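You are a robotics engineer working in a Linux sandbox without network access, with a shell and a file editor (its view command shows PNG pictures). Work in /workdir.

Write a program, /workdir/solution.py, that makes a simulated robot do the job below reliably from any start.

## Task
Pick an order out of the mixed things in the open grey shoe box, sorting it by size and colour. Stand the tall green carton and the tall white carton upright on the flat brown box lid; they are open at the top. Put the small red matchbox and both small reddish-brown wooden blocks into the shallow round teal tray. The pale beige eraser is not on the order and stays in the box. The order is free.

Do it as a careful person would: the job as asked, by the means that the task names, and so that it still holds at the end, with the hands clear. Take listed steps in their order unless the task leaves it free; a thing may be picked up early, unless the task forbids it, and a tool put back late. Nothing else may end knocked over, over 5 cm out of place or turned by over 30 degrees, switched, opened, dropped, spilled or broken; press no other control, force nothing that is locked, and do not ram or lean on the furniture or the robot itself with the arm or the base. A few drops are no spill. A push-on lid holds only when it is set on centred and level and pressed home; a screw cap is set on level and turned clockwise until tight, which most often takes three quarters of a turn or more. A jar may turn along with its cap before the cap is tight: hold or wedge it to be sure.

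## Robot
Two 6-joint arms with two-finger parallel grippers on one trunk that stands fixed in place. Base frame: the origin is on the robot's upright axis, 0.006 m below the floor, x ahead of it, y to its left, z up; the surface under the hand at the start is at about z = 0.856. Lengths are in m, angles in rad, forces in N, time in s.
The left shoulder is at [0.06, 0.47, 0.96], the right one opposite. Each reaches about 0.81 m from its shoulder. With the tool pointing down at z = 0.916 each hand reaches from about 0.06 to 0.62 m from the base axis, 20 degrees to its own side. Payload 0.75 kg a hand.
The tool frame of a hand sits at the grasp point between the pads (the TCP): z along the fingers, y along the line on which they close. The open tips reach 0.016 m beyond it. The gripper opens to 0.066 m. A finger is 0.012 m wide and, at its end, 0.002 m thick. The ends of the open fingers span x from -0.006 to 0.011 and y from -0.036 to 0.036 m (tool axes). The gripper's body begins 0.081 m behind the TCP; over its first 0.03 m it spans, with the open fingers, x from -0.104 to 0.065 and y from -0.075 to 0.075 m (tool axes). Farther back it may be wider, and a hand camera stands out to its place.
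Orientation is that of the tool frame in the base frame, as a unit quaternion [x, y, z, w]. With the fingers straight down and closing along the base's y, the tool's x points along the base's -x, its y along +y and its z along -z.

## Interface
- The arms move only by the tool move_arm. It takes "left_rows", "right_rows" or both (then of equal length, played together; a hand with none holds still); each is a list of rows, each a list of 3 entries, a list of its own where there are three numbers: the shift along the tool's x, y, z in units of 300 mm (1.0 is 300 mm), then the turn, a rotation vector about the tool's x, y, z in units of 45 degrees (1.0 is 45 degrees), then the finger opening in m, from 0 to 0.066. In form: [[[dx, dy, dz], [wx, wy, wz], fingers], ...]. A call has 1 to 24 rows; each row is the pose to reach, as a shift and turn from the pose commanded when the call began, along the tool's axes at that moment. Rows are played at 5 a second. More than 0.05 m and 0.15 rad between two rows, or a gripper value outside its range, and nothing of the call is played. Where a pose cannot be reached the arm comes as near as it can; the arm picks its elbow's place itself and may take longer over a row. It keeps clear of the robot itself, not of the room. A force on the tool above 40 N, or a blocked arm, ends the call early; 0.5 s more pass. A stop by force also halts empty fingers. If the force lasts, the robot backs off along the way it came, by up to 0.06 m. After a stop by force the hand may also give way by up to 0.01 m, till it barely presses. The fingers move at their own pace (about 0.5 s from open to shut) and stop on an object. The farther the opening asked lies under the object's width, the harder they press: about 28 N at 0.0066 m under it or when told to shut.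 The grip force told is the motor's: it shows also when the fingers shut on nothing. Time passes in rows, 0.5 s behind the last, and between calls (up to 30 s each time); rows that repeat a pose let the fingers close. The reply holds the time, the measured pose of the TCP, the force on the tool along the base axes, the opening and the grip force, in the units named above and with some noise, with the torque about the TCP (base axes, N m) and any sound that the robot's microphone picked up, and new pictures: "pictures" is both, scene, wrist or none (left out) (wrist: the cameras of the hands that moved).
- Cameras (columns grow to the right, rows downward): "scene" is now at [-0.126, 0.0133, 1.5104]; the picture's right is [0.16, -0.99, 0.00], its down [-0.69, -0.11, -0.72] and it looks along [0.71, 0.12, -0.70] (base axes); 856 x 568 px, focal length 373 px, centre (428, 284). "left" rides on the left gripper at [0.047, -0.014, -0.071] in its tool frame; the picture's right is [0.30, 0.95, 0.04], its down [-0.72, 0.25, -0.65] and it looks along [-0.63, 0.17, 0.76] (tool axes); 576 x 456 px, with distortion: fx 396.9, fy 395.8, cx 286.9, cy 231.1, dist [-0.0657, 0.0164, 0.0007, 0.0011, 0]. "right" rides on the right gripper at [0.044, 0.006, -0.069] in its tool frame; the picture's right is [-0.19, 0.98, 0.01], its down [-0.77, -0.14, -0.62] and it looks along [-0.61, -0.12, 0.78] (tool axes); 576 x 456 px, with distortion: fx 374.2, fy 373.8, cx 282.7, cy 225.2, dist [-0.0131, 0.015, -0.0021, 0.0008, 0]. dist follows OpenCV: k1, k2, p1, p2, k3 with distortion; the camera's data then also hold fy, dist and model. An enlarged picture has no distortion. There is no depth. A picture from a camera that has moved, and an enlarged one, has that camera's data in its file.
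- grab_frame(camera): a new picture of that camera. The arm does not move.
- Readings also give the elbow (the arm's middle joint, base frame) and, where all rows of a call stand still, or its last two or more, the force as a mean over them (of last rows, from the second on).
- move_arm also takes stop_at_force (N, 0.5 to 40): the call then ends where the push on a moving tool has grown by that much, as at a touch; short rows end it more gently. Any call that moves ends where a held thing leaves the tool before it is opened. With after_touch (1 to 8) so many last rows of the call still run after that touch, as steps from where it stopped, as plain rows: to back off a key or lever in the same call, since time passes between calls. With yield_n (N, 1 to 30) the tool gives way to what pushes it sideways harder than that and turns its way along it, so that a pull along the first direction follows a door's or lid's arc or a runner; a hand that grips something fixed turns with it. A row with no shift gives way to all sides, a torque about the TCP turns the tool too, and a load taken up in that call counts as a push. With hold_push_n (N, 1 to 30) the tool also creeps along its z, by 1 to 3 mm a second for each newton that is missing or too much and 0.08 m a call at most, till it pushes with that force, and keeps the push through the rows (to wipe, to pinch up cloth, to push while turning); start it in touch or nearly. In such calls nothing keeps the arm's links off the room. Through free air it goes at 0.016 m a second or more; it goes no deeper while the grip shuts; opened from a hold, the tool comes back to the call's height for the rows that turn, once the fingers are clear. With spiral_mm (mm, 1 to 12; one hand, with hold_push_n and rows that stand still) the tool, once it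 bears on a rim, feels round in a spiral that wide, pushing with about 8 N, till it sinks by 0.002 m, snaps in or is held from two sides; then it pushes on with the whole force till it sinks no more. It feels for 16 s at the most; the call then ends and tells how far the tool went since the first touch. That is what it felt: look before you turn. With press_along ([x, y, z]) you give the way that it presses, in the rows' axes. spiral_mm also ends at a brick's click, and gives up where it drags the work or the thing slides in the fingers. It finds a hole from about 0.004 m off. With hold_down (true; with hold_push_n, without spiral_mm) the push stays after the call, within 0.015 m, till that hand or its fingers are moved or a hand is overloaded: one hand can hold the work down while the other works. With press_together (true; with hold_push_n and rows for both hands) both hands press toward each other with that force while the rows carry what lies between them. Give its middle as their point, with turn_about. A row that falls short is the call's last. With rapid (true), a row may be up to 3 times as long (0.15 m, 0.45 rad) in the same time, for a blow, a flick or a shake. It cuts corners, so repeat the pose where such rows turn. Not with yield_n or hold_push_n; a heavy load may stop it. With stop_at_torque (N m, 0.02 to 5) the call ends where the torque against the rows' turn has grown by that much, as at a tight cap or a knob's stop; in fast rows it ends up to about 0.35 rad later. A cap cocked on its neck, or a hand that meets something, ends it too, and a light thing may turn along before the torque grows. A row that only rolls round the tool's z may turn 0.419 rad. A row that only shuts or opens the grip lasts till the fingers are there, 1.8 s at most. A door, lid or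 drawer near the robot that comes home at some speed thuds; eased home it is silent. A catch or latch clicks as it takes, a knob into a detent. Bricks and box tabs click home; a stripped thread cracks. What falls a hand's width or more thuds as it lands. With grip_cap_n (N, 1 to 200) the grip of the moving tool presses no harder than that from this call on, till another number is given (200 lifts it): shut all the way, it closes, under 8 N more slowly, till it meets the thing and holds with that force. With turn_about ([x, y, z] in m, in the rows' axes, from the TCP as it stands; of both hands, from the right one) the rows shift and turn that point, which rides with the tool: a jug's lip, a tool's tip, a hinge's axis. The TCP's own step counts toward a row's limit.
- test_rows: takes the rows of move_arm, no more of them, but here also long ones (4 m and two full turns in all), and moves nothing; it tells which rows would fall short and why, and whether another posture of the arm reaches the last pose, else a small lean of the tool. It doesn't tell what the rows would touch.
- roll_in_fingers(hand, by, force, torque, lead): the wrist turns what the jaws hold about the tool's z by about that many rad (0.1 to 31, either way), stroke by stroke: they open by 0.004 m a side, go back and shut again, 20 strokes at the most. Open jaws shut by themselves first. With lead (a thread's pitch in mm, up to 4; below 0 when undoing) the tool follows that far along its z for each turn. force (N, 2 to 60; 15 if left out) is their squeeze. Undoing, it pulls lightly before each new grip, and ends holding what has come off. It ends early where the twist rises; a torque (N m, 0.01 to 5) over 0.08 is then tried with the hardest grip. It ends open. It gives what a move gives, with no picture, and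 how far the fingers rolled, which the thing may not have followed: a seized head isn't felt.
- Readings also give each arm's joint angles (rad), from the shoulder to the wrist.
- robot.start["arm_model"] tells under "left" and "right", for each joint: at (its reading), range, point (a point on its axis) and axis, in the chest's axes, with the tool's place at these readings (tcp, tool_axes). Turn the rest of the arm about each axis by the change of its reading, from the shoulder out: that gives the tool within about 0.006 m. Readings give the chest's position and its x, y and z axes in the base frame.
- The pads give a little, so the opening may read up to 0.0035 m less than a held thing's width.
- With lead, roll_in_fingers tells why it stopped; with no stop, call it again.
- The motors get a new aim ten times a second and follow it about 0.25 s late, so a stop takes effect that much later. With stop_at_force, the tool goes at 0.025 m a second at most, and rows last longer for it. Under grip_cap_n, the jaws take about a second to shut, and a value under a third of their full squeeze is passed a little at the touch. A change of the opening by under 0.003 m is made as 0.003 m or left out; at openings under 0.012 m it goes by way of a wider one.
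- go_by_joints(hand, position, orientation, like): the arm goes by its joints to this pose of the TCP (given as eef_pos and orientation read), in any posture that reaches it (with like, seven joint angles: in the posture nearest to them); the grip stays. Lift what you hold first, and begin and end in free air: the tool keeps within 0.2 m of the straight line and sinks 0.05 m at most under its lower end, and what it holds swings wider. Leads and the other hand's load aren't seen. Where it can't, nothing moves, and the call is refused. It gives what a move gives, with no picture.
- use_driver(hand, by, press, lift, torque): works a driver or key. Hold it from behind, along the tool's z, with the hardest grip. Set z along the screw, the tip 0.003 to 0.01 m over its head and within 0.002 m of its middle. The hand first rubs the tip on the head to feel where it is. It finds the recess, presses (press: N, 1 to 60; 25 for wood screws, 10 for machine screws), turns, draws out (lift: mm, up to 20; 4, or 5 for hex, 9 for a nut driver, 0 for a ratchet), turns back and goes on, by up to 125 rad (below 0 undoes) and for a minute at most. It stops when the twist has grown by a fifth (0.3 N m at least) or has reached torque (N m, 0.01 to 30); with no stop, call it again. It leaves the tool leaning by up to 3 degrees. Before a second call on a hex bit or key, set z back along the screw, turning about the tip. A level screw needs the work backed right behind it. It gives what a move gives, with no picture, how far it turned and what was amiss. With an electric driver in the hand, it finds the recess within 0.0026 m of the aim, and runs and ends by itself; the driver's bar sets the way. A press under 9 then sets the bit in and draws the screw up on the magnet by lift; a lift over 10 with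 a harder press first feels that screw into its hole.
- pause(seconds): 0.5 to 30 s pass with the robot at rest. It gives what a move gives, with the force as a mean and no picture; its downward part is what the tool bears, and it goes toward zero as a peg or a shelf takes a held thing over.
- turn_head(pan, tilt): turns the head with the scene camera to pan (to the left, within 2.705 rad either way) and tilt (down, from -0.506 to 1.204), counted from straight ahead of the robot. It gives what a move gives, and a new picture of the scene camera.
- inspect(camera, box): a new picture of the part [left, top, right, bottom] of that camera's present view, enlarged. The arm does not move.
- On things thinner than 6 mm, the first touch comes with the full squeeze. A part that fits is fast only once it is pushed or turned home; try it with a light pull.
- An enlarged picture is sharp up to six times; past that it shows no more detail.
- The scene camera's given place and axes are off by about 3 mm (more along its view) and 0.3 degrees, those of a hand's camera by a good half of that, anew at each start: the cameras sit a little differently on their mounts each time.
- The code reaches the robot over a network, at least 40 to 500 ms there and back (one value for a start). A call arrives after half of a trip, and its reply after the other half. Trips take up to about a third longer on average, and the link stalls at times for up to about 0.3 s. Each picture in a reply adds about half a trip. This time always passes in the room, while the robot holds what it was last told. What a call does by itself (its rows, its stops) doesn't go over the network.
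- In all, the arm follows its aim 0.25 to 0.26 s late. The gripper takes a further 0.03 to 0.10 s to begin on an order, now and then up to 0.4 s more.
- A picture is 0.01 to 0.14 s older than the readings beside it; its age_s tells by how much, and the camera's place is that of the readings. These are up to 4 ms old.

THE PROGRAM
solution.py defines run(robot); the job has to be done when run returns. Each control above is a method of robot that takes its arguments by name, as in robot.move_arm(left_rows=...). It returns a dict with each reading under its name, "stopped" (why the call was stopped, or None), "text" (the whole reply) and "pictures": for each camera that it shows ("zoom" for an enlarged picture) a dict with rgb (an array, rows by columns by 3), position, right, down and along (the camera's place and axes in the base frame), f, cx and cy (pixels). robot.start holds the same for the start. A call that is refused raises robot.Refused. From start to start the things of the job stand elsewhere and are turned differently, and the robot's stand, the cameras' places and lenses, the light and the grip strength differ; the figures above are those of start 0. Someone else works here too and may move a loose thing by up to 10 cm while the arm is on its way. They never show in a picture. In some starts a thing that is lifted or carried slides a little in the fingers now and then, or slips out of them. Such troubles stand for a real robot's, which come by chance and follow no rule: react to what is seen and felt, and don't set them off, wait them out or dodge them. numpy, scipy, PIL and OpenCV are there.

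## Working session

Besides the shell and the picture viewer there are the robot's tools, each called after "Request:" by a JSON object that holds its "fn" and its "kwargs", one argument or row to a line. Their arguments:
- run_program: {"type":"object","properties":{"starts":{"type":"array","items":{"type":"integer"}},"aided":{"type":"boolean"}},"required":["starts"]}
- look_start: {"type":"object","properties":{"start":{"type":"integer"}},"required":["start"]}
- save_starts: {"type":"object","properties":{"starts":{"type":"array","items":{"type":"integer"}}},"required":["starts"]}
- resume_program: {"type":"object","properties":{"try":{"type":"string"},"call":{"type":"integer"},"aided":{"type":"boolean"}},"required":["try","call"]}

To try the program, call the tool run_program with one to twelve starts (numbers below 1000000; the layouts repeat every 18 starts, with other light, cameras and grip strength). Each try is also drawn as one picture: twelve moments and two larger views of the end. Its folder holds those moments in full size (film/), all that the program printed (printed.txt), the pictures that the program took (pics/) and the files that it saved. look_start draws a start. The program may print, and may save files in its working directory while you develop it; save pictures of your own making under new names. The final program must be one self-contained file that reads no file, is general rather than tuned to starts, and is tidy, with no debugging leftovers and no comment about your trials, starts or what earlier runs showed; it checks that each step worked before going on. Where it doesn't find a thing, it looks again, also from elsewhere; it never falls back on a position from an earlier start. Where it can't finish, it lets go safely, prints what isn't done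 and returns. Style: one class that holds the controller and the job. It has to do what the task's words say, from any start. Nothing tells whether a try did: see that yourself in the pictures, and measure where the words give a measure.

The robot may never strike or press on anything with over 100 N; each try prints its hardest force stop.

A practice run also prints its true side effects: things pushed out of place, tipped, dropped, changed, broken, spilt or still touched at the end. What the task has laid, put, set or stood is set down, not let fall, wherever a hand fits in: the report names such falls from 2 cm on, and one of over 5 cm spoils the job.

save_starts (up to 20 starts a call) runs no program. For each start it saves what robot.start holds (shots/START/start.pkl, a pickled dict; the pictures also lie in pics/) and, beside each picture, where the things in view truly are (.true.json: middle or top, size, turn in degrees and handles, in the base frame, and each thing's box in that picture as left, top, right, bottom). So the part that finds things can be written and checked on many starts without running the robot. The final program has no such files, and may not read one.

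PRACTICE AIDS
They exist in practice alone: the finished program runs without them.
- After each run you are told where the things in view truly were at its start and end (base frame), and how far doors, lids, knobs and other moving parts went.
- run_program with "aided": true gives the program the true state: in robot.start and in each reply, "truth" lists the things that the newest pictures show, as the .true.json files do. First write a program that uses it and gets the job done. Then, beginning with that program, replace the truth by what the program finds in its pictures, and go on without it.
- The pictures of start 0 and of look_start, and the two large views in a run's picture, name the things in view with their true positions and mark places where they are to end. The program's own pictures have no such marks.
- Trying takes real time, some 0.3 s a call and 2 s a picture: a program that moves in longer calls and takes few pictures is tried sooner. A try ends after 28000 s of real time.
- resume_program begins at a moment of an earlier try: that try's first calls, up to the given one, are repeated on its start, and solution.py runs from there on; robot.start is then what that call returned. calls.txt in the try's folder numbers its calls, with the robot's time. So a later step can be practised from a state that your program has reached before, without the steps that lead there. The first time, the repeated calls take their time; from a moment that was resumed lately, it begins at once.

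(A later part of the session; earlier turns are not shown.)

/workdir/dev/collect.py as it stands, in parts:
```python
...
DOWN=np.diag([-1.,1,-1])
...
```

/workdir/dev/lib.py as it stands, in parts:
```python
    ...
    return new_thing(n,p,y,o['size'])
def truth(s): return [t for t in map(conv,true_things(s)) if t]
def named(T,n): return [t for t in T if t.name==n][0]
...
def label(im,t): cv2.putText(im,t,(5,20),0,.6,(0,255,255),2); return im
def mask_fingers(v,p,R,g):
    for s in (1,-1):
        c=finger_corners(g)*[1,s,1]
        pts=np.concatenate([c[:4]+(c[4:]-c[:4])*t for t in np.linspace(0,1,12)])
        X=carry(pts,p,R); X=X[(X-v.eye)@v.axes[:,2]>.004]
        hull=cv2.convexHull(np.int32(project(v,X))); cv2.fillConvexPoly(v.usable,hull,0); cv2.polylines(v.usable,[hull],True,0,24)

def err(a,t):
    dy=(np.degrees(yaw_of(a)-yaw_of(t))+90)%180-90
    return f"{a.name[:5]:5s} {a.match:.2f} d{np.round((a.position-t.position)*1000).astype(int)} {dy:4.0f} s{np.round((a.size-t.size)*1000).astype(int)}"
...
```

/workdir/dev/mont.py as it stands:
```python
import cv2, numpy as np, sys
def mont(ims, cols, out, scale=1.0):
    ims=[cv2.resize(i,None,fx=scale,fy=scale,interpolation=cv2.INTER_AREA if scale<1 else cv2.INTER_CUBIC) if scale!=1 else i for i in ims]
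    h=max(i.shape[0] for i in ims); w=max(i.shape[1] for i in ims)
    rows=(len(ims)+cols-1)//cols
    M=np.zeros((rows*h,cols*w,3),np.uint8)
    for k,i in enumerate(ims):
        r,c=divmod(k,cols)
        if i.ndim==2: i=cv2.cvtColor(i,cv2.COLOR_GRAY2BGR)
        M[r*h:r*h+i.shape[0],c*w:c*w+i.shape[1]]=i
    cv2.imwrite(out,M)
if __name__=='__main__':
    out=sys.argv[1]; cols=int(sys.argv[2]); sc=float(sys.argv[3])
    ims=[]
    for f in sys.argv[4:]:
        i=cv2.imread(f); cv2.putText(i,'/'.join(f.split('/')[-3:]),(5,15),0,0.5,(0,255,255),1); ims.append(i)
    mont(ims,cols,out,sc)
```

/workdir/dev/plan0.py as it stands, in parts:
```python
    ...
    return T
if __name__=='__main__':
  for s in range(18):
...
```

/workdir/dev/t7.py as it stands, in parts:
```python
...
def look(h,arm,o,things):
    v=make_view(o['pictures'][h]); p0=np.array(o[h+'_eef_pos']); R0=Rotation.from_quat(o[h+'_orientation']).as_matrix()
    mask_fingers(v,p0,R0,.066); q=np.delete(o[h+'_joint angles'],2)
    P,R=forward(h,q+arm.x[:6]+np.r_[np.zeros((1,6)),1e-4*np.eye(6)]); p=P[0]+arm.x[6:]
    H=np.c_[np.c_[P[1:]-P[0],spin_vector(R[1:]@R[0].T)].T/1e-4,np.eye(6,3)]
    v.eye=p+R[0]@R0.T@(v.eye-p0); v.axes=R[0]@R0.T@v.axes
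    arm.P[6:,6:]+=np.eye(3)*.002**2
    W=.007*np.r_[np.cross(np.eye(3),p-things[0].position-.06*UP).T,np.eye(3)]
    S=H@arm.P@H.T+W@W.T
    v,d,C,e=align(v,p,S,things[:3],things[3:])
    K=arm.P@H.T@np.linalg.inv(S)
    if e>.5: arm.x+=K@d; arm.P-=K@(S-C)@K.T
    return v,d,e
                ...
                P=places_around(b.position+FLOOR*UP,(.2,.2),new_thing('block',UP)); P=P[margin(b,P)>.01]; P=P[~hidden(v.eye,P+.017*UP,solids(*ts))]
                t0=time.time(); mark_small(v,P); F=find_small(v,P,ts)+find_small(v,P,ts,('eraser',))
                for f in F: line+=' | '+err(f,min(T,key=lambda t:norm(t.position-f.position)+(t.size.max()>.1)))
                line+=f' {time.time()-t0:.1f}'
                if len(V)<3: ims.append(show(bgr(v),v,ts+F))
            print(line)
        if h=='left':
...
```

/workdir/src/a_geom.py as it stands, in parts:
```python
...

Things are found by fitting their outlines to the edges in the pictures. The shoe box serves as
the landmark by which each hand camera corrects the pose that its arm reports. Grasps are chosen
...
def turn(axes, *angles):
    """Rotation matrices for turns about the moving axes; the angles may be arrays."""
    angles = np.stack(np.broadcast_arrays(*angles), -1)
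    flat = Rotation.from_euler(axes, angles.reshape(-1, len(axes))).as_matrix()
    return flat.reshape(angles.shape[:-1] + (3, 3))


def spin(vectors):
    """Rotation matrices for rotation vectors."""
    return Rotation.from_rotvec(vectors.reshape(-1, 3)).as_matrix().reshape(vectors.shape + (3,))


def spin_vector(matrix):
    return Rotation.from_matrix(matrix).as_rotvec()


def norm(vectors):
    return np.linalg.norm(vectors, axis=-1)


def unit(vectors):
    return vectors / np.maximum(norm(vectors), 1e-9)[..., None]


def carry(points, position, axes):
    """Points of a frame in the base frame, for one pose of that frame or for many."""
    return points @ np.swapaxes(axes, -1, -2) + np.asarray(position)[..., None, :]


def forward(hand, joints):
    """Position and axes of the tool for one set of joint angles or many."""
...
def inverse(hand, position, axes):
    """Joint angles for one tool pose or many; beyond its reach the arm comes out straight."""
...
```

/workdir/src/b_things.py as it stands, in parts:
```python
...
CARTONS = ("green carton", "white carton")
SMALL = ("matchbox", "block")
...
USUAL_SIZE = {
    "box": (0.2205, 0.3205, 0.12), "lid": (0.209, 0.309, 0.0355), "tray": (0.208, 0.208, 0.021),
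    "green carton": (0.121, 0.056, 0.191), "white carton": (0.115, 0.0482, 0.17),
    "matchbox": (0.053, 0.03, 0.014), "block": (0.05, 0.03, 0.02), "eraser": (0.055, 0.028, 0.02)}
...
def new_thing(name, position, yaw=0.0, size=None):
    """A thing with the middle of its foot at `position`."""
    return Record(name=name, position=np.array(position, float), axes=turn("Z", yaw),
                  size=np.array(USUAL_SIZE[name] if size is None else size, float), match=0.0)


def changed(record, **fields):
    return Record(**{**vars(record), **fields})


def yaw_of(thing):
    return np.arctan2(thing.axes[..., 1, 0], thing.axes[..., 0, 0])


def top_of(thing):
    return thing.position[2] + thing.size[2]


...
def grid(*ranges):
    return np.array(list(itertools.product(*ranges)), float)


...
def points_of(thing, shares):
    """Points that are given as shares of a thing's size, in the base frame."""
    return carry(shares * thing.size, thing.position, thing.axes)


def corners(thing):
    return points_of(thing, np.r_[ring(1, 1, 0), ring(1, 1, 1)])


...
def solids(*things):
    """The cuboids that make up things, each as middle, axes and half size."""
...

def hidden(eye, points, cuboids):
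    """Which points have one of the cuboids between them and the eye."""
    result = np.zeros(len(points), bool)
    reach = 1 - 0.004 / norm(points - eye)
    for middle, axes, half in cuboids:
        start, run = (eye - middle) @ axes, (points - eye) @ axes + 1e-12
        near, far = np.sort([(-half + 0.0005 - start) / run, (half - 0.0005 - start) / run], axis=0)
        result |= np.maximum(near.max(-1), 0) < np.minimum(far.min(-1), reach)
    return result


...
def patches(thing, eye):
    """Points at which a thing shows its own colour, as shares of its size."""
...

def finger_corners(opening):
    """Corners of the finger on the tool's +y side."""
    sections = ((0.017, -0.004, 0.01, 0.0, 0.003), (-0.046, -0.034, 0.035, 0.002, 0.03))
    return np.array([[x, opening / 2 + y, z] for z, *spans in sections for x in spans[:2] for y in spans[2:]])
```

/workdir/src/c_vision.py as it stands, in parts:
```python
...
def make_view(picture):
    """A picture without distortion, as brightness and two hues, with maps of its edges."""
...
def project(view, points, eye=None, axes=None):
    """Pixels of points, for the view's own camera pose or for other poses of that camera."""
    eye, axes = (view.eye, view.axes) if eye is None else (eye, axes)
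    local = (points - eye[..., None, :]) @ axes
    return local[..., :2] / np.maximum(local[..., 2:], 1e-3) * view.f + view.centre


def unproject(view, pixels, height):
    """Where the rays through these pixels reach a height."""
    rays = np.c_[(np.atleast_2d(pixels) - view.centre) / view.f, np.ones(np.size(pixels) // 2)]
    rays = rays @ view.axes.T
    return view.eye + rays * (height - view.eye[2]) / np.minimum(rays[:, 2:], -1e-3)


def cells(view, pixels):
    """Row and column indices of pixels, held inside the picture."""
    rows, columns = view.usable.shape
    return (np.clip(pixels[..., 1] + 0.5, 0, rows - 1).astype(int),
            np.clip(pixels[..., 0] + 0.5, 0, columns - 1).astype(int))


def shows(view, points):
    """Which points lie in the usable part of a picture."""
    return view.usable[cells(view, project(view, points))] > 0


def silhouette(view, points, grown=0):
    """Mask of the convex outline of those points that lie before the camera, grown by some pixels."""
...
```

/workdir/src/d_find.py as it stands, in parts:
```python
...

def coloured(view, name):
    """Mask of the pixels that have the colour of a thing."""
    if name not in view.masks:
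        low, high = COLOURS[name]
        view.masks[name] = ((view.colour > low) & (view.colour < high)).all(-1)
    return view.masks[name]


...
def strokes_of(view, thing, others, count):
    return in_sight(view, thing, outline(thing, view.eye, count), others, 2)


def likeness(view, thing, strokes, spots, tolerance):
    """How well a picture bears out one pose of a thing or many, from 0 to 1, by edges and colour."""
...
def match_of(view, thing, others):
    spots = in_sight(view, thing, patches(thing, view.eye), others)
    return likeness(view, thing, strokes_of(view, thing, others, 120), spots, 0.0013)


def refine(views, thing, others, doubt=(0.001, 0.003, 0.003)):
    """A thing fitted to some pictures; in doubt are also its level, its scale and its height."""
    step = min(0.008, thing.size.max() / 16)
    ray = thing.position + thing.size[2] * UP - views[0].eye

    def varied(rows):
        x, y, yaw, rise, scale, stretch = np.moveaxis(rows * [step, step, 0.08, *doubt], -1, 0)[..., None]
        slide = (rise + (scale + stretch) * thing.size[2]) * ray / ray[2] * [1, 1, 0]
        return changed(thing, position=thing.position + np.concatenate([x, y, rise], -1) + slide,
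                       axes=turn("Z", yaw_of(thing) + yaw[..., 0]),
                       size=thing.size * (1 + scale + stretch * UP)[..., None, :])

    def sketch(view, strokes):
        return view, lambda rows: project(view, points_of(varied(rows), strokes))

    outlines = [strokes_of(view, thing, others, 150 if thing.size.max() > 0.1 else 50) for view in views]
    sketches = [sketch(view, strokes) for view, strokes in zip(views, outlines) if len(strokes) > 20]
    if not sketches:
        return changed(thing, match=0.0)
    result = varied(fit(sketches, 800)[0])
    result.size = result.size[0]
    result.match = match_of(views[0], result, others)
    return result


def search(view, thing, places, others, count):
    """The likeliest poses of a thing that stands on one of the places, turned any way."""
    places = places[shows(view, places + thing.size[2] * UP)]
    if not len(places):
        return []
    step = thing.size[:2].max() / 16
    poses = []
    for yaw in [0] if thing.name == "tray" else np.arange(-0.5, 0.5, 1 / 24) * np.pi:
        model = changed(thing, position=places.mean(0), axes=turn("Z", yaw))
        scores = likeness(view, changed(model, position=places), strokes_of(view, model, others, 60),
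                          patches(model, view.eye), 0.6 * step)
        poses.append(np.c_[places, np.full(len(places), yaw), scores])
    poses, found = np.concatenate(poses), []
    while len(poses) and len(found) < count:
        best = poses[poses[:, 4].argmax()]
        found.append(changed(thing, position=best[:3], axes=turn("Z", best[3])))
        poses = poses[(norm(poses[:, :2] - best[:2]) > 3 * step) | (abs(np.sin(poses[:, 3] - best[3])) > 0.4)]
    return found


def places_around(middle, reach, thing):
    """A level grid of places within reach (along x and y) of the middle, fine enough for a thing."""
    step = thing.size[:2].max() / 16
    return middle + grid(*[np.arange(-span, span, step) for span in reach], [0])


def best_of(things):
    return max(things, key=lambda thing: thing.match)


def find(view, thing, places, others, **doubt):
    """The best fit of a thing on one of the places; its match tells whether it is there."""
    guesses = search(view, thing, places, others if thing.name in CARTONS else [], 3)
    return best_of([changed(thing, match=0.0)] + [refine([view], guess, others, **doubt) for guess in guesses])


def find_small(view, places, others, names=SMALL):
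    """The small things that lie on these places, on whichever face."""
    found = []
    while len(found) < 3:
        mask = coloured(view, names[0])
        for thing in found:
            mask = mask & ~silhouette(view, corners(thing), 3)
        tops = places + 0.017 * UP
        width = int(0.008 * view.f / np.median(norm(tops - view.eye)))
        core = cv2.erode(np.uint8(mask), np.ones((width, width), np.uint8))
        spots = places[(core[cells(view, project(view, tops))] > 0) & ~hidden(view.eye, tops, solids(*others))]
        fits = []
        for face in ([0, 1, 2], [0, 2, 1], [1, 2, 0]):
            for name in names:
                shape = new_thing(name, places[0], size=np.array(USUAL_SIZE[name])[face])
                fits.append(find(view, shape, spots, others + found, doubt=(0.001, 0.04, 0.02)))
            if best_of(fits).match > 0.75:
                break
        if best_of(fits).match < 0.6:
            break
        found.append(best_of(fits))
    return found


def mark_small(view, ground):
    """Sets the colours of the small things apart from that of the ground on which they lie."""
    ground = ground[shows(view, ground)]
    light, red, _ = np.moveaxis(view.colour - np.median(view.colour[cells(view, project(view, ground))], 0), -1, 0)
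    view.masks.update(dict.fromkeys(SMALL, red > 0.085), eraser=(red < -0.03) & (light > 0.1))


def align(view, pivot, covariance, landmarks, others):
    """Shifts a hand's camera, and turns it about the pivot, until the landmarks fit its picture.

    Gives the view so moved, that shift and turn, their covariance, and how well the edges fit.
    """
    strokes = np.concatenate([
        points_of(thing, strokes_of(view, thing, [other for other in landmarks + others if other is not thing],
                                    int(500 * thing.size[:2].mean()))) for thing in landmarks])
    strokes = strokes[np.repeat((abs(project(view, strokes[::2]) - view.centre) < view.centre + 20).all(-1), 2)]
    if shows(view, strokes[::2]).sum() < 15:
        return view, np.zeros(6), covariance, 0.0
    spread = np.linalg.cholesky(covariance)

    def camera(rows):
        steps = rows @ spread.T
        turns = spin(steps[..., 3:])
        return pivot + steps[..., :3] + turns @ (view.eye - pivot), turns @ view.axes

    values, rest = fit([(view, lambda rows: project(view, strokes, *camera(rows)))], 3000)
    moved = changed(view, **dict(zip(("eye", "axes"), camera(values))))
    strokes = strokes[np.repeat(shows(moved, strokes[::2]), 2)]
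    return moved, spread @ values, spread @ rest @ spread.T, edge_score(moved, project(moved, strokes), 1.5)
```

View /workdir/view/a.png

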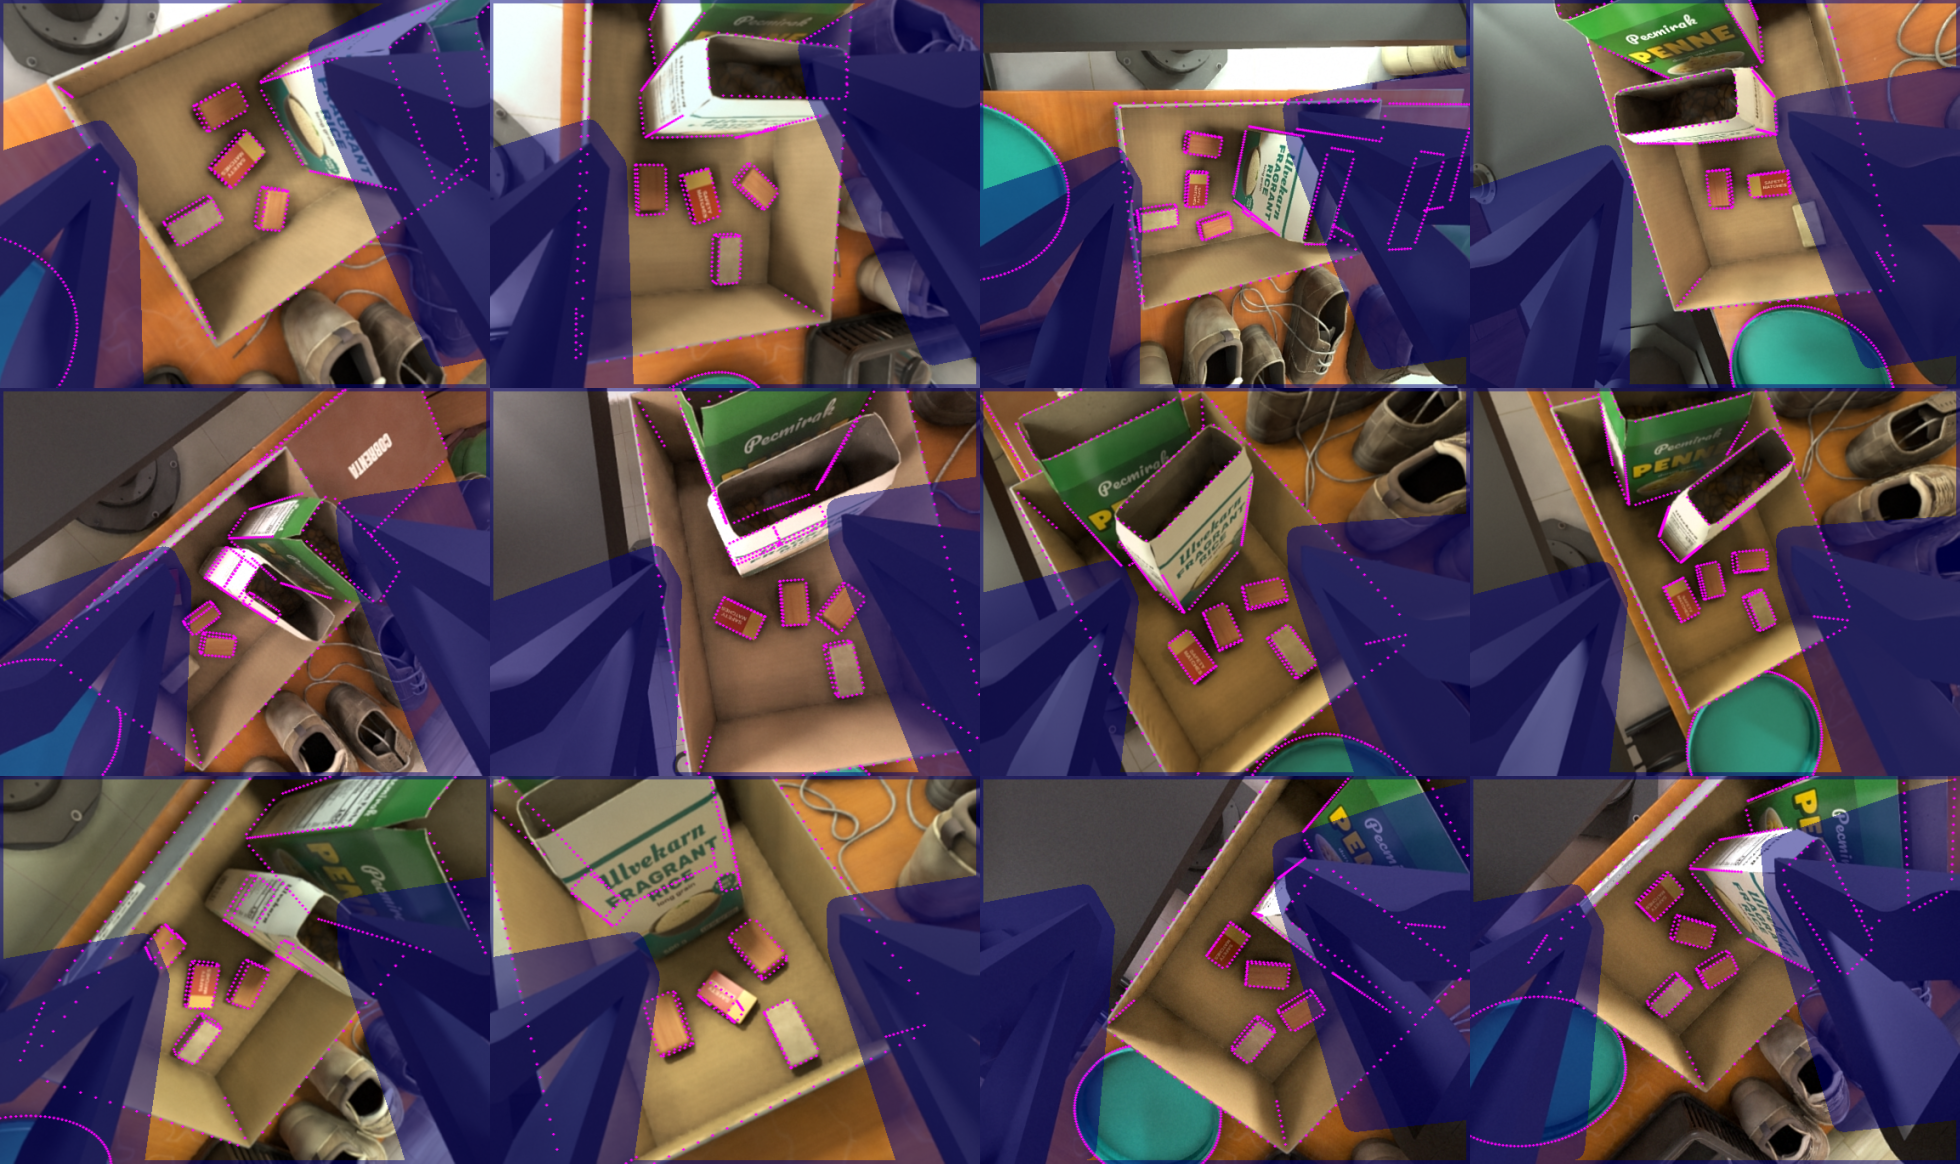

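```bash
cd /workdir && python3 - <<'EOF'
import pickle
s=pickle.load(open('shots/0/start.pkl','rb'))
for h in('left','right'): print([(j['range']) for j in s['arm_model'][h]['joints']] if 'joints' in s['arm_model'][h] else s['arm_model'][h])
s=open('src/b_things.py').read()
s=s.replace('''def hidden(''','''def gaps(points, cuboids):
    """Distance of each point from the nearest of the cuboids; below zero inside one."""
    result = np.ones(points.shape[:-1])
    for middle, axes, half in cuboids:
        x, y, z = np.moveaxis(abs((points - middle) @ axes) - half, -1, 0)
        outside = np.sqrt(np.maximum(x, 0) ** 2 + np.maximum(y, 0) ** 2 + np.maximum(z, 0) ** 2)
        result = np.minimum(result, outside + np.minimum(np.maximum(x, np.maximum(y, z)), 0))
    return result


def hidden(''')
s=s[:s.index('def finger_corners')]
open('src/b_things.py','w').write(s)

s=open('src/d_find.py').read()
a=s.index('def search'); b=s.index('def places_around')
s=s[:a]+'''def has_room(thing, others):
    """Whether a thing, in one pose or many, stands clear of the others."""
    spine = np.c_[[-0.25, 0, 0.25], np.zeros(3), np.full(3, 0.5)]
    return gaps(points_of(thing, spine), solids(*others)).min(-1) > 0.35 * thing.size.min()


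def search(view, thing, places, others, count):
    """The likeliest poses of a thing that stands on one of the places, turned any way."""
    places = places[shows(view, places + thing.size[2] * UP)]
    if not len(places):
        return []
    step = thing.size[:2].max() / 16
    walls = [other for other in others if other.name == "box" and thing.name in CARTONS]
    poses = []
    for yaw in [0] if thing.name == "tray" else np.arange(-0.5, 0.5, 1 / 24) * np.pi:
        trials = changed(thing, position=places, axes=turn("Z", yaw))
        model = changed(trials, position=places.mean(0))
        scores = likeness(view, trials, strokes_of(view, model, walls, 60), patches(model, view.eye), 0.6 * step)
        poses.append(np.c_[places, np.full(len(places), yaw), scores][has_room(trials, others)])
    poses, found = np.concatenate(poses), []
    while len(poses) and len(found) < count:
        best = poses[poses[:, 4].argmax()]
        found.append(changed(thing, position=best[:3], axes=turn("Z", best[3])))
        poses = poses[(norm(poses[:, :2] - best[:2]) > 3 * step) | (abs(np.sin(poses[:, 3] - best[3])) > 0.4)]
    return found


'''+s[b:]
s=s.replace("search(view, thing, places, others if thing.name in CARTONS else [], 3)","search(view, thing, places, others, 3)")
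s=s.replace("    result.match = match_of(views[0], result, others)\n","    result.match = match_of(views[0], result, others) * has_room(result, others)\n")
a=s.index('def find_small'); b=s.index('def align')
s=s[:a]+'''def mark_small(view, ground):
    """Sets the colours of the small things apart from that of the ground on which they lie."""
    usual = np.median(view.colour[cells(view, project(view, ground))], axis=0)
    light, red, yellow = np.moveaxis(view.colour - usual, -1, 0)
    reddish = (red - 0.3 * np.minimum(yellow, 0) > 0.085) & (view.colour[..., 1] > 0.1)
    view.masks.update(dict.fromkeys(SMALL, reddish), eraser=(red < -0.03) & (light > 0.1))


def sorted_by_colour(view, thing, others):
    """A small thing refitted as the matchbox if its top has two colours, and otherwise as a block."""
    steps = np.linspace(-0.36, 0.36, 9)
    _, red, yellow = view.colour[cells(view, project(view, points_of(thing, grid(steps, steps / 2, [1]))))].T
    name = "matchbox" if np.ptp(np.percentile(red - yellow, [8, 92])) > 0.22 else "block"
    if name == thing.name or thing.size[2] > thing.size[1]:
        return thing
    height = USUAL_SIZE[name][2]
    top = unproject(view, project(view, points_of(thing, UP[None])), thing.position[2] + height)[0]
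    other = new_thing(name, top - height * UP, yaw_of(thing))
    return changed(refine([view], other, others, SMALL_DOUBT), match=thing.match)


def find_small(view, places, others, names=SMALL, most=3):
    """The small things that lie on these places, on whichever face."""
    tops = places + 0.017 * UP
    open_to_view = shows(view, tops) & ~hidden(view.eye, tops, solids(*others))
    places, tops, found = places[open_to_view], tops[open_to_view], []
    if len(places) < 30:
        return found
    mark_small(view, places)
    width = max(1, int(0.008 * view.f / np.median(norm(tops - view.eye))))
    core = cv2.erode(np.uint8(coloured(view, names[0])), np.ones((width, width), np.uint8)) > 0
    while len(found) < most:
        spots, best = places[core[cells(view, project(view, tops))]], None
        for face in ([0, 1, 2], [0, 2, 1], [1, 2, 0]):
            shapes = [new_thing(name, places[0], size=np.array(USUAL_SIZE[name])[face]) for name in names]
            fitted = best_of(find(view, shape, spots, others + found, doubt=SMALL_DOUBT) for shape in shapes)
            if best is None or fitted.match > max(best.match + 0.08, 0.72):
                best = fitted
            if best.match > 0.72:
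                break
        if best.match < 0.6:
            break
        core &= ~silhouette(view, corners(best), width // 2)
        found.append(sorted_by_colour(view, best, others + found) if best.name in SMALL else best)
    return found


'''+s[b:]
s=s.replace('''

def coloured(''','''
SMALL_DOUBT = (0.001, 0.04, 0.02)


def coloured(''',1).replace("0.22))}\n\nSMALL","0.22))}\nSMALL")
open('src/d_find.py','w').write(s)
s=open('dev/t7.py').read()
s=s.replace("('eraser',))","('eraser',),1)").replace("O[:6]","O[:2 if h=='left' else 14]")
s=s.replace("""for f in F: line+=' | '+err(f,min(T,key=lambda t:norm(t.position-f.position)+(t.size.max()>.1)))""","""for f in F:
                    t=min(T,key=lambda t:norm(t.position-f.position)+(t.size.max()>.1))
                    line+=' | '+(err(f,t) if t.name!=f.name or norm(t.position-f.position)>.004 or abs(t.size-f.size).max()>.005 else f'{f.name[0]}{f.match:.2f}')""")
s=s.replace("print(line)","'d[' in line and print(line)")
open('dev/t7.py','w').write(s)
s=open('dev/lib.py').read()
s=s.replace("def truth(s): return [t for t in map(conv,true_things(s)) if t]","def truth(s): return [t for t in map(conv,true_things(s)) if t]+([new_thing('matchbox',[.286,-.209,.858],np.radians(-92),[.05,.028,.013])] if s%18==17 else [])")
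a=s.index('def mask_fingers'); b=s.index('def err')
s=s[:a]+'''def mask_fingers(v,p,R,g):
    for s in (1,-1): v.usable[silhouette(v,carry(finger_points(g)*[1,s,1],p,R),8)]=0
'''+s[b:]
open('dev/lib.py','w').write(s)
EOF
cat > src/e_plan.py <<'EOF'
# ---------------------------------------------------------------- planning

PINCH = np.array([0.003, 0.0, 0.01])
EASY_REACH = 0.562
HEADROOM = 0.032
TOO_COSTLY = 8.0


def frame_points(low, high, spacing):
    """Points along the edges of a cuboid and over its face at the high z."""
    points = grid(*[np.linspace(a, b, int(np.ceil((b - a) / spacing)) + 1) for a, b in zip(low, high)])
    outermost = np.isclose(points, low) | np.isclose(points, high)
    return points[(outermost.sum(1) > 1) | np.isclose(points[:, 2], high[2])]


def finger_points(opening):
    """Points on the tapering part of the finger on the tool's +y side."""
    back, across, outer = grid(np.linspace(0, 1, 9), (-1, 0, 1), (0, 1)).T
    return np.c_[0.003 * (1 - back) + across * (0.006 + 0.027 * back),
                 opening / 2 + 0.002 * back + outer * (0.003 + 0.024 * back), 0.016 - 0.063 * back]


def hand_points(hand, opening):
    """Points on the fingers with their slides, and on the gripper's body, in the tool's frame."""
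    finger = np.r_[finger_points(opening), frame_points([-0.024, opening / 2 + 0.004, -0.073],
                                                        [0.024, opening / 2 + 0.029, -0.055], 0.016)]
    rail = frame_points([-0.028, -0.075, -0.098], [0.025, 0.075, -0.073], 0.015)
    camera = frame_points([0.043, -0.012, -0.09], [0.067, 0.012, -0.068], 0.0125) + [0, 0.015 * SIDE[hand], 0]
    bracket = frame_points([-0.104, -0.022, -0.137], [-0.03, 0.022, -0.096], 0.015)
    wrist = frame_points([-0.04, -0.04, -0.22], [0.04, 0.04, -0.135], 0.03)
    return np.r_[finger, finger * [1, -1, 1]], np.r_[rail, camera, bracket, wrist]


def clutter_behind(holder):
    """A cuboid that stands for whatever is on the table behind the box, the lid or the tray."""
    extent = np.ptp(corners(holder), axis=0) / 2
    return holder.position + [extent[0] + 0.17, 0, 0.075], np.eye(3), np.array([0.15, extent[1], 0.075])


def shortfall(value, limit, ample):
    """A cost that is nil for an ample value, 2 at the limit and grows steeply beyond it."""
    lack = np.maximum((ample - value) / (ample - limit), 0)
    return 2 * lack ** 2 + 30 * np.maximum(lack - 1, 0)


def strain(hand, positions, axes):
    """Cost of tool poses that bring the arm near full stretch, or a joint near its end."""
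    _, shoulder, elbow, roll, pitch, twist = np.moveaxis(inverse(hand, positions, axes), -1, 0)
    return (shortfall(elbow, 0.72, 0.95) + shortfall(elbow, 2.9, 2.6) + shortfall(shoulder, 1.15, 1.0)
            + shortfall(abs(roll), 2.2, 1.6) + shortfall(pitch, 2.1, 1.95) + shortfall(pitch, 0.2, 0.45)
            + shortfall(abs(twist), 2.9, 2.75))


def eased(hand, positions, axes, pivots, most):
    """Tool poses leant about the pivots toward the shoulder, as far as reach asks and `most` allows."""
    out, lever = pivots - SHOULDER[hand], positions - WRIST_TO_TCP * axes[..., 2] - pivots
    hinge = unit(np.cross(out, UP))
    along, across = (out * lever).sum(-1), (out * np.cross(lever, hinge)).sum(-1)
    wanted = (EASY_REACH ** 2 - norm(out) ** 2 - norm(lever) ** 2) / 2 / np.hypot(along, across)
    lean = np.clip(np.arccos(np.clip(wanted, -1, 1)) - np.arctan2(across, along) % (2 * np.pi), 0, most)
    turns = spin(hinge * lean[..., None])
    return pivots + (turns @ (positions - pivots)[..., None])[..., 0], turns @ axes


def rise(hand, position, axes, height):
    """Poses of the tool on its way straight up to a height."""
    steps = np.linspace(0, max(height - position[2], 0), 7)
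    positions = position + steps[:, None] * UP
    return eased(hand, positions, axes, positions, np.clip(8 * (steps - 0.01), 0, 1.2))


def swing(hand, start, end):
    """Poses of the tool while the joints turn evenly from one pose to another."""
    return forward(hand, np.linspace(inverse(hand, *start), inverse(hand, *end), 18))


def route(hand, start, end, opening, cuboids):
    """Poses that take an empty hand up, across and down, no higher than the obstacles call for."""
    cloud, routes = np.concatenate(hand_points(hand, opening)), []
    for height in np.arange(min(start[0][2], end[0][2]), max(start[0][2], end[0][2], 1.2) + 0.03, 0.03):
        up, down = rise(hand, *start, height), rise(hand, *end, height)
        across = swing(hand, (up[0][-1], up[1][-1]), (down[0][-1], down[1][-1]))
        poses = [np.concatenate([first, second, third[::-1]]) for first, second, third in zip(up, across, down)]
        room = gaps(carry(cloud, *poses), cuboids).min(-1)
        away = [norm(carry(cloud[::20], *poses) - carry(cloud[::20], *pose)).max(-1) for pose in (start, end)]
        wanted = np.minimum(0.03, np.minimum(room[0] + 0.1 * away[0], room[-1] + 0.1 * away[1]))
        routes.append((shortfall((room - wanted).min(), -0.015, 0) + strain(hand, *poses).max() + height, poses))
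    return min(routes, key=lambda entry: entry[0])[1]


def share_seen(camera, positions, axes, points):
    """Share of the points that a hand's camera has in its picture, for each of these tool poses."""
    return shows(camera, (points - positions[:, None]) @ axes).mean(-1)


def outlook(hand, camera, points, distance, joints, cuboids, earlier):
    """A tool pose from which the camera looks down on the points, unlike the earlier ones."""
    forth, aside, roll = grid((-0.2, 0, 0.2, 0.4), (-0.4, -0.2, 0, 0.2, 0.4), np.arange(24) * np.pi / 12).T
    looking = turn("YXZ", -forth, aside, roll) @ DOWN
    axes = looking @ camera.axes.T
    positions = points.mean(0) - distance * looking[..., 2] - axes @ camera.eye
    costs = (strain(hand, positions, axes) + 6 * (1 - share_seen(camera, positions, axes, points))
             + 3 * (forth ** 2 + aside ** 2) + 0.15 * abs(inverse(hand, positions, axes) - joints).max(-1))
    for position, orientation in earlier:
        apart = norm(positions - position) + 0.06 * norm(spin_vector(axes @ orientation.T))
        costs += shortfall(apart, 0.04, 0.18)
    best = np.argsort(costs)[:60]
    room = gaps(carry(np.concatenate(hand_points(hand, OPEN)), positions[best], axes[best]), cuboids).min(-1)
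    best = best[np.argmin(costs[best] + shortfall(room, 0.025, 0.05))]
    return positions[best], axes[best]


def carton_grasps(carton):
    """Grasps across a carton, over its middle, with the hand's camera looking down."""
    way, tilt, depth = grid((0, np.pi), np.radians(np.arange(-6, 80, 6)), (0.03, 0.037, 0.044, 0.052)).T
    axes = turn("ZY", way, tilt) @ DOWN
    offsets = (carton.size[2] - depth)[:, None] * UP - axes @ PINCH
    costs = 0.4 * tilt ** 2 + shortfall(depth, 0.022, 0.052)
    return [Record(offset=offsets, axes=axes, cost=costs, opening=OPEN, width=carton.size[1])]


def small_grasps(thing):
    """Grasps across a small thing and along it, with the finger tips down on the ground."""
    way, skew, tilt, roll = np.radians(grid((0, 180), range(-20, 21, 10), range(-48, 49, 8), range(-20, 21, 5))).T
    families = []
    for (quarter, width), spare in itertools.product(enumerate(thing.size[1::-1]), (0.013, 0.022)):
        opening = min(width + spare, OPEN)
        axes = turn("ZXY", quarter * np.pi / 2 + way + skew, roll, tilt) @ DOWN
        offsets = -axes @ PINCH * [1, 1, 0]
        offsets[:, 2] = abs(axes[:, 2]) @ [0.006, opening / 2, 0.016] - 0.003 * axes[:, 2, 0]
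        play = opening * np.cos(skew) * np.cos(roll) - 0.012 * abs(np.sin(skew)) - width
        bite = thing.size[2] - (opening + width) / 2 * abs(np.sin(roll))
        costs = (6 * skew ** 2 + 0.8 * tilt ** 2 + 5 * roll ** 2
                 + shortfall(play, 0.005, 0.02) + shortfall(bite, 0.004, 0.012))
        families.append(Record(offset=offsets, axes=axes, cost=costs, opening=opening, width=width))
    return families


def grasp_pose(thing, grasp, backed=0.0):
    """Tool poses on the way to a grasp: backed off by 1 the hand hovers, at 0 it is there."""
    offset = grasp.offset + np.asarray(backed)[..., None] * grasp.back
    return thing.position + offset @ thing.axes.T, thing.axes @ grasp.axes


def best_grasps(hand, camera, thing, cuboids, count):
    """The grasps of a thing that leave most reach and room, each with its way in."""
    grasps = []
    for family in carton_grasps(thing) if thing.name in CARTONS else small_grasps(thing):
        fingers, body = hand_points(hand, family.opening)

        def crowding(positions, axes):
            room = np.minimum(gaps(carry(fingers, positions, axes), cuboids).min(-1),
                              gaps(carry(body, positions, axes), cuboids + solids(thing)).min(-1) - 0.002)
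            return shortfall(room, 0.002, 0.012)

        positions, axes = grasp_pose(thing, changed(family, back=UP))
        costs = family.cost + strain(hand, positions, axes)
        likely = np.flatnonzero(costs < 4)
        for index in likely[np.argsort(costs[likely] + crowding(positions[likely], axes[likely]))[:count]]:
            offset, axes = family.offset[index], family.axes[index]
            ways = []
            for slant in (0, 0.5, 1):
                back = unit((1 - slant) * (UP - axes[2, 1] * axes[:, 1]) - slant * axes[:, 2])
                back *= min((thing.size[2] + 0.052 - offset[2]) / back[2], 0.16)
                grasp = changed(family, offset=offset, axes=axes, back=back)
                way_in = grasp_pose(thing, grasp, np.linspace(1, 0, 6))
                seen = share_seen(camera, way_in[0][:1], way_in[1], points_of(thing, grid(*[(-0.5, 0, 0.5)] * 2, [1])))
                grasp.cost = (family.cost[index] + strain(hand, *way_in).max() + crowding(*way_in).max()
                              + shortfall(seen[0], 0.3, 1))
                ways.append(grasp)
            grasps.append(cheapest(ways))
    return sorted(grasps, key=lambda grasp: grasp.cost)[:count]


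def cheapest(choices):
    return min(choices, key=lambda choice: choice.cost, default=Record(cost=np.inf))


# A carrying path has six poses on the way up, seven on the way across and six on the way down.
WAY_UP, WAY_ACROSS, WAY_DOWN = slice(0, 6), slice(5, 14), slice(13, 19)
PROGRESS = np.r_[np.zeros(5), np.linspace(0, 1, 9), np.ones(5)]
LIFTED = np.r_[np.linspace(0, 1, 6), np.ones(7), np.linspace(1, 0, 6)]


def carrying_path(hand, thing, grasp, place, twist, height):
    """Tool poses that carry a thing at a height to a place, or to each of many, and turn it by `twist`."""
    feet = thing.position + PROGRESS[:, None] * (place - thing.position)[..., None, :]
    lifted = LIFTED * (height - feet[..., 2])
    feet = feet + lifted[..., None] * UP
    axes = turn("Z", yaw_of(thing) + PROGRESS * np.asarray(twist)[..., None])
    most = np.clip((lifted - 0.03) / 0.1, 0, 1) * (0.22 if thing.name in CARTONS else 0.8)
    positions, axes = eased(hand, feet + axes @ grasp.offset, axes @ grasp.axes, feet, most)
    dip = abs((axes @ grasp.axes.T)[..., 2, :2]) @ thing.size[:2] / 2
    return positions + dip[..., None] * UP, axes


def plan_move(hand, thing, grasps, places, place_costs, height, cuboids):
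    """The cheapest way to carry a thing, with one of the grasps, to one of the places."""
    index, twists = grid(range(len(places)), np.radians(np.arange(-150, 151, 15))).T
    places, basic = places[index.astype(int)], place_costs[index.astype(int)] + 0.08 * twists ** 2
    skin = frame_points(-thing.size / 2, thing.size / 2, thing.size.max() / 8) * [1, 1, -1] + thing.size[2] / 2 * UP
    standing = turn("Z", yaw_of(thing) + twists)
    basic += shortfall(gaps(carry(skin[skin[:, 2] > 0.005], places, standing), cuboids).min(-1), 0.008, 0.025)
    shortlist = []
    for grasp in grasps:
        positions, axes = carrying_path(hand, thing, grasp, places, twists, height)
        leaving = positions[:, -1] + standing @ grasp.back, axes[:, -1]
        jump = abs(np.diff(inverse(hand, positions, axes), axis=1)).max((1, 2))
        costs = (grasp.cost + basic + np.maximum(strain(hand, positions, axes).max(1), strain(hand, *leaving))
                 + shortfall(jump, 1.0, 0.5))
        shortlist += [Record(hand=hand, thing=thing, grasp=grasp, place=places[at], twist=twists[at],
                             height=height, cost=costs[at]) for at in np.argsort(costs)[:40]]
    plans = []
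    for plan in sorted(shortlist, key=lambda plan: plan.cost)[:200]:
        if plan.cost > min(cheapest(plans).cost - 0.1, TOO_COSTLY):
            break
        positions, axes = carrying_path(hand, thing, plan.grasp, plan.place, plan.twist, height)
        cloud = np.concatenate(hand_points(hand, plan.grasp.opening))
        leaving = grasp_pose(placed(plan), plan.grasp, (0.3, 0.6, 1))
        room = gaps(np.r_[carry(cloud, positions[1:], axes[1:]), carry(cloud, *leaving)], cuboids).min()
        held = gaps(carry((skin - plan.grasp.offset) @ plan.grasp.axes, positions, axes), cuboids).min(-1)
        plan.cost += (shortfall(room, 0.001, 0.012) + shortfall(held[WAY_ACROSS][1:].min(), 0.006, 0.025)
                      + shortfall(held[WAY_UP].min() - min(held[0], 0.012), -0.011, 0))
        plans.append(plan)
    return cheapest(plans)


def placed(plan):
    """The thing of a plan as it will stand afterwards."""
    return changed(plan.thing, position=plan.place, axes=turn("Z", yaw_of(plan.thing) + plan.twist))


EOF
time python3 dev/t7.py
```

```text
{'at': [-0.80756, 0.04433, 0.0, 1.4673, -0.0007, 1.66539, -0.80809], 'range': [[-3.05433, 3.05433], [-1.81514, 1.22173], [0.0, 0.0], [0.03491, 3.10669], [-3.05433, 3.05433], [-1.8326, 2.19911], [-3.05433, 3.05433]], 'point': [[0.06, 0.47, -0.048], [0.06, 0.47, 0.0], [0.06, 0.47, 0.0], [0.1103, 0.5226, 0.2971], [0.2483, 0.6668, 0.3089], [0.3173, 0.739, 0.3148], [0.3147, 0.7364, 0.2102]], 'axis': [[0.0, 0.0, -1.0], [-0.7226, 0.6913, 0.0], [0.0, 0.0, 0.0], [-0.7226, 0.6913, 0.0], [-0.6901, -0.7213, -0.0592], [-0.7226, 0.6912, 0.0008], [0.025, 0.0251, 0.9994]], 'slides': [False, False, False, False, False, False, False], 'tcp': [0.3124, 0.734, 0.1152], 'tool_axes': [[-0.9997, 0.0, 0.0242], [-0.0006, 0.9997, -0.0251], [-0.0242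, -0.0251, -0.9994]]}
{'at': [1.05034, 0.25464, 0.0, 1.14302, -0.00035, 1.75545, 1.04964], 'range': [[-3.05433, 3.05433], [-1.81514, 1.22173], [0.0, 0.0], [0.03491, 3.10669], [-3.05433, 3.05433], [-1.8326, 2.19911], [-3.05433, 3.05433]], 'point': [[0.06, -0.47, -0.0481], [0.06, -0.47, 0.0], [0.06, -0.47, 0.0], [0.1263, -0.3544, 0.2753], [0.2242, -0.1835, 0.3097], [0.2732, -0.098, 0.327], [0.2726, -0.0991, 0.2222]], 'axis': [[0.0, 0.0, 1.0], [-0.8676, 0.4973, 0.0], [0.0, 0.0, 0.0], [-0.8676, 0.4973, 0.0], [0.4899, 0.8546, 0.1722], [-0.8675, 0.4974, -0.0003], [-0.0055, -0.0102, -0.9999]], 'slides': [False, False, False, False, False, False, False], 'tcp': [0.2722, -0.1001, 0.1272], 'tool_axes': [[-1.0, 0.0002, 0.0047], [0.0001, 0.9999, -0.0102], [-0.0047, -0.0102, -0.9999]]}
36 box   0.88 d[-2  1  0]    0 s[0 0 0]
   green 0.73 d[1 0 0]    1 s[2 1 7]
   white 0.88 d[-8  0  0]    2 s[1 1 5]
   green 0.72 d[2 0 0]    1 s[1 0 1]
   white 0.82 d[0 1 0]    0 s[-2  0  0]
   right 0.84 [-10   5  10 -13  -5  21] | block 0.84 d[-6  8  0]   -0 s[ 1  0 -1] | block 0.83 d[-11  10   0]   -1 s[ 2  1 -1] | match 0.76 d[-9  9  0]    1 s[2 1 1] | erase 0.87 d[-9  4  0]   -0 s[0 0 0] 0.8
   right 0.65 [ -2   3  -2  -4 -41  13] | block 0.79 d[-3  8  0]   -2 s[ 1  0 -1] | block 0.78 d[-7  8  0]    0 s[ 1  0 -1] | match 0.72 d[-6  8  0]    1 s[1 0 1] | erase 0.81 d[-6  7  0]    1 s[0 0 0] 0.7
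   right 0.82 [ 1 -1  0 -6  0  2] | block 0.96 d[-9  9  0]   -0 s[ 2  1 -1] | match 0.82 d[-7  9  0]    1 s[1 0 1] | block 0.72 d[-5  7  0]    1 s[5 2 0] | erase 0.80 d[-7  7  0]    1 s[0 0 0] 0.8
   right 0.74 [  1   0  -1  -4 -13  11] | block 0.95 d[-5  7  0]    0 s[ 2  1 -1] | match 0.85 d[-3  8  0]    2 s[1 0 1] | block 0.74 d[-1  8  0]    4 s[ 2  1 -1] | erase 0.78 d[-3  6  0]    2 s[0 0 0] 0.7
   right 0.88 [ 7 -6 -5 13  6 -6] | block 0.81 d[1 4 0]   -1 s[ 1  0 -1] | block 0.79 d[4 4 0]   -0 s[ 0  0 -1] | match 0.78 d[2 4 0]    1 s[1 0 0] | e0.84 0.8
39 box   0.92 d[-5 -3  2]   -0 s[0 0 0]
   green 0.87 d[32 -2  0]   -0 s[  3   2 -26]
   white 0.88 d[-5  0  0]    0 s[0 0 3]
   green 0.81 d[2 0 0]   -0 s[ 1  1 -3]
   white 0.88 d[ 1 -1  0]   -0 s[-1  0 -1]
   right 0.86 [ -6 -11   2  15  18  14] | block 0.81 d[ 2 -4  0]   -0 s[-2 -1  1] | m0.78 | b0.78 | e0.87 0.7
   right 0.81 [-1 -2 -1  5  1  1] | m0.87 | b0.74 | match 0.65 d[ 23 170   0]   77 s[ 3  1 -4] | e0.72 1.1
   right 0.77 [ 0 -2 -1  5 -1  4] | m0.81 | b0.77 | match 0.65 d[ 17 170   0]   82 s[ 4  1 -4] | e0.79 0.9
40 box   0.89 d[-1  0 -1]    0 s[0 0 0]
   green 0.84 d[-5 -1  0]    0 s[0 0 4]
   white 0.74 d[ 7 -1  0]    0 s[ 1  1 -5]
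   green 0.82 d[-1  0  0]    1 s[0 0 1]
   white 0.77 d[0 0 0]    0 s[-1  0  1]
47 box   0.91 d[-1  5  1]   -0 s[0 0 0]
   green 0.87 d[-4  0  0]   -1 s[-6 -2 10]
   white 0.77 d[-1  0  0]    1 s[-2 -1  2]
   green 0.85 d[1 0 0]    0 s[-1  0  0]
   white 0.73 d[-1  0  0]   -0 s[-1 -1  1]
   right 0.85 [ 0 -4  1 -2 -1 -1] | block 0.87 d[ 0 -5  0]   -1 s[ 0  0 -2] | block 0.85 d[ 0 -4  0]    1 s[-1 -1 -2] | m0.78 | e0.82 0.7
   right 0.85 [ 0 -2  4 -3  0  1] | block 0.87 d[-1 -4  0]    0 s[ 0  0 -2] | m0.82 | e0.75 0.5
   right 0.86 [ 1  1  0 -2  2  1] | m0.87 | b0.81 | block 0.77 d[ 4 -1  0]   -0 s[-1 -1 -2] | e0.83 0.7
49 box   0.86 d[2 3 0]    0 s[0 0 0]
   green 0.74 d[ 2 -1  0]   -0 s[-5 -2  0]
   white 0.78 d[-3  0  0]    0 s[-1 -1  0]
   green 0.71 d[0 0 0]   -0 s[1 1 0]
   white 0.78 d[0 0 0]    0 s[ 0  0 -3]
   right 0.91 [-1  0  1 -1  0 -2] | b0.90 | m0.83 | block 0.81 d[-4 -2  0]   -1 s[-2 -1  2] | e0.89 0.8
   right 0.84 [ -1   2   3 -11   1  -6] | b0.85 | b0.83 | erase 0.72 d[-2 19  0]    1 s[-1  0  0] 1.0
53 box   0.90 d[ 2 -3 -1]    0 s[0 0 0]
   green 0.82 d[13  0  0]   -0 s[ -1   0 -17]
   white 0.77 d[ 1 -1  0]    0 s[-2 -1 -4]
   green 0.78 d[1 1 0]   -1 s[1 0 0]
   white 0.79 d[ 2 -1  0]    0 s[ 0  0 -6]
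real	1m40.915s
user	1m40.831s
sys	0m0.604s
```

```bash
cd /workdir && cat > dev/t8.py <<'EOF'
from lib import *
np.set_printoptions(precision=3)
def camera(s,h):
    o=pickle.load(open(f'/workdir/shots/{s}/start.pkl','rb')); v=make_view(o['pictures'][h]); p=np.array(o[h+'_eef_pos']); R=Rotation.from_quat(o[h+'_orientation']).as_matrix()
    mask_fingers(v,p,R,.066); return changed(v,eye=(v.eye-p)@R,axes=R.T@v.axes)
def gd(g,t): return f"g{g.cost:4.1f} tilt {np.degrees(np.arccos(-g.axes[2,2])):3.0f} d{(t.size[2]-(g.offset+g.axes@PINCH)[2])*1000:3.0f}"
if __name__=='__main__':
  for s in range(18):
    T=truth(s); box=named(T,'box'); lid=named(T,'lid'); cams={h:camera(s,h) for h in SIDE}; line=f'{s:2d}'; t0=time.time()
    for n,want in zip(CARTONS,(.07,-.07)):
        t=named(T,n); T=[o for o in T if o is not t]; S=solids(*[o for o in T if o.name!='lid'])+[clutter_behind(o) for o in (box,lid)]
        loc=grid((-.03,0,.03),np.linspace(-.09,.09,7),[lid.size[2]]); P=carry(loc,lid.position,lid.axes); pc=(norm(loc[:,:2]-[0,want])/.06)**2
        plans=[]
        for h in SIDE:
            if n==CARTONS[0] and h=='right': continue
            G=best_grasps(h,cams[h],t,S,12)
            p=plan_move(h,t,G,P,pc,top_of(box)+HEADROOM,S); plans.append(p)
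            line+=f' | {n[0]}{h[0]} {p.cost:4.1f} '+(f'{gd(p.grasp,t)} tw {np.degrees(p.twist):4.0f}' if p.cost<99 else ('('+gd(G[0],t)+')      ' if G else ' '*27))
        p=cheapest(plans)
        if p.cost<99: T.append(placed(p))
    print(line,f'{time.time()-t0:.1f}')
EOF
python3 dev/t8.py
```

```text
 0 | gl  inf (g11.8 tilt   6 d 30)       | wl  0.4 g 0.4 tilt  42 d 44 tw    0 | wr  inf (g 1.8 tilt  66 d 37)       0.6
 1 | gl  0.8 g 0.7 tilt  36 d 44 tw   15 | wl  0.5 g 0.4 tilt  42 d 44 tw    0 | wr  inf (g 0.5 tilt  48 d 44)       0.7
 2 | gl  1.0 g 1.0 tilt  42 d 37 tw    0 | wl  inf (g24.1 tilt  78 d 37)       | wr  inf (g 0.5 tilt  12 d 52)       0.5
 3 | gl  0.4 g 0.4 tilt  42 d 44 tw    0 | wl  0.6 g 0.5 tilt  60 d 52 tw    0 | wr  inf (g 0.0 tilt  18 d 52)       0.7
 4 | gl  inf (g 8.8 tilt  36 d 30)       | wl  inf (g61.8 tilt  78 d 52)       | wr  inf (g 0.5 tilt  36 d 52)       0.5
 5 | gl  0.8 g 0.7 tilt   6 d 44 tw    0 | wl  0.5 g 0.4 tilt  48 d 44 tw    0 | wr  inf (g 0.3 tilt  36 d 52)       0.7
 6 | gl  6.1 g 5.8 tilt  30 d 37 tw    0 | wl  inf (g28.8 tilt  78 d 44)       | wr  inf (g 0.0 tilt  18 d 52)       0.7
 7 | gl  0.5 g 0.4 tilt  36 d 44 tw    0 | wl  3.1 g 2.8 tilt  66 d 37 tw    0 | wr  inf (g 0.5 tilt  12 d 52)       0.7
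 8 | gl  0.6 g 0.5 tilt  18 d 52 tw   30 | wl  0.3 g 0.2 tilt  42 d 52 tw   45 | wr  inf                             0.5
 9 | gl  0.5 g 0.5 tilt  12 d 52 tw   15 | wl  0.6 g 0.5 tilt  48 d 52 tw    0 | wr  inf (g 0.3 tilt  42 d 52)       0.7
10 | gl  2.3 g 2.1 tilt  30 d 30 tw    0 | wl  0.8 g 0.7 tilt  54 d 44 tw   15 | wr  inf (g 0.4 tilt  42 d 44)       0.7
11 | gl  0.7 g 0.7 tilt  54 d 44 tw    0 | wl  inf                             | wr  inf (g 0.1 tilt  24 d 52)       0.4
12 | gl  0.4 g 0.3 tilt  30 d 44 tw    0 | wl  inf                             | wr  inf (g 0.0 tilt  12 d 52)       0.4
13 | gl  0.7 g 0.6 tilt  36 d 44 tw    0 | wl  0.5 g 0.5 tilt  54 d 52 tw    0 | wr  inf (g 0.6 tilt  54 d 52)       0.6
14 | gl  0.4 g 0.4 tilt  42 d 44 tw    0 | wl  inf (g 4.4 tilt  66 d 30)       | wr  inf (g 0.0 tilt  18 d 52)       0.7
15 | gl  0.1 g 0.1 tilt   6 d 52 tw   15 | wl  0.1 g 0.0 tilt  18 d 52 tw   15 | wr  inf (g 2.5 tilt  72 d 44)       0.7
16 | gl  0.6 g 0.6 tilt  36 d 44 tw    0 | wl  inf                             | wr  inf (g 0.1 tilt  24 d 52)       0.4
17 | gl  0.5 g 0.5 tilt  48 d 44 tw    0 | wl  inf                             | wr  inf (g 0.3 tilt  24 d 52)       0.5
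```

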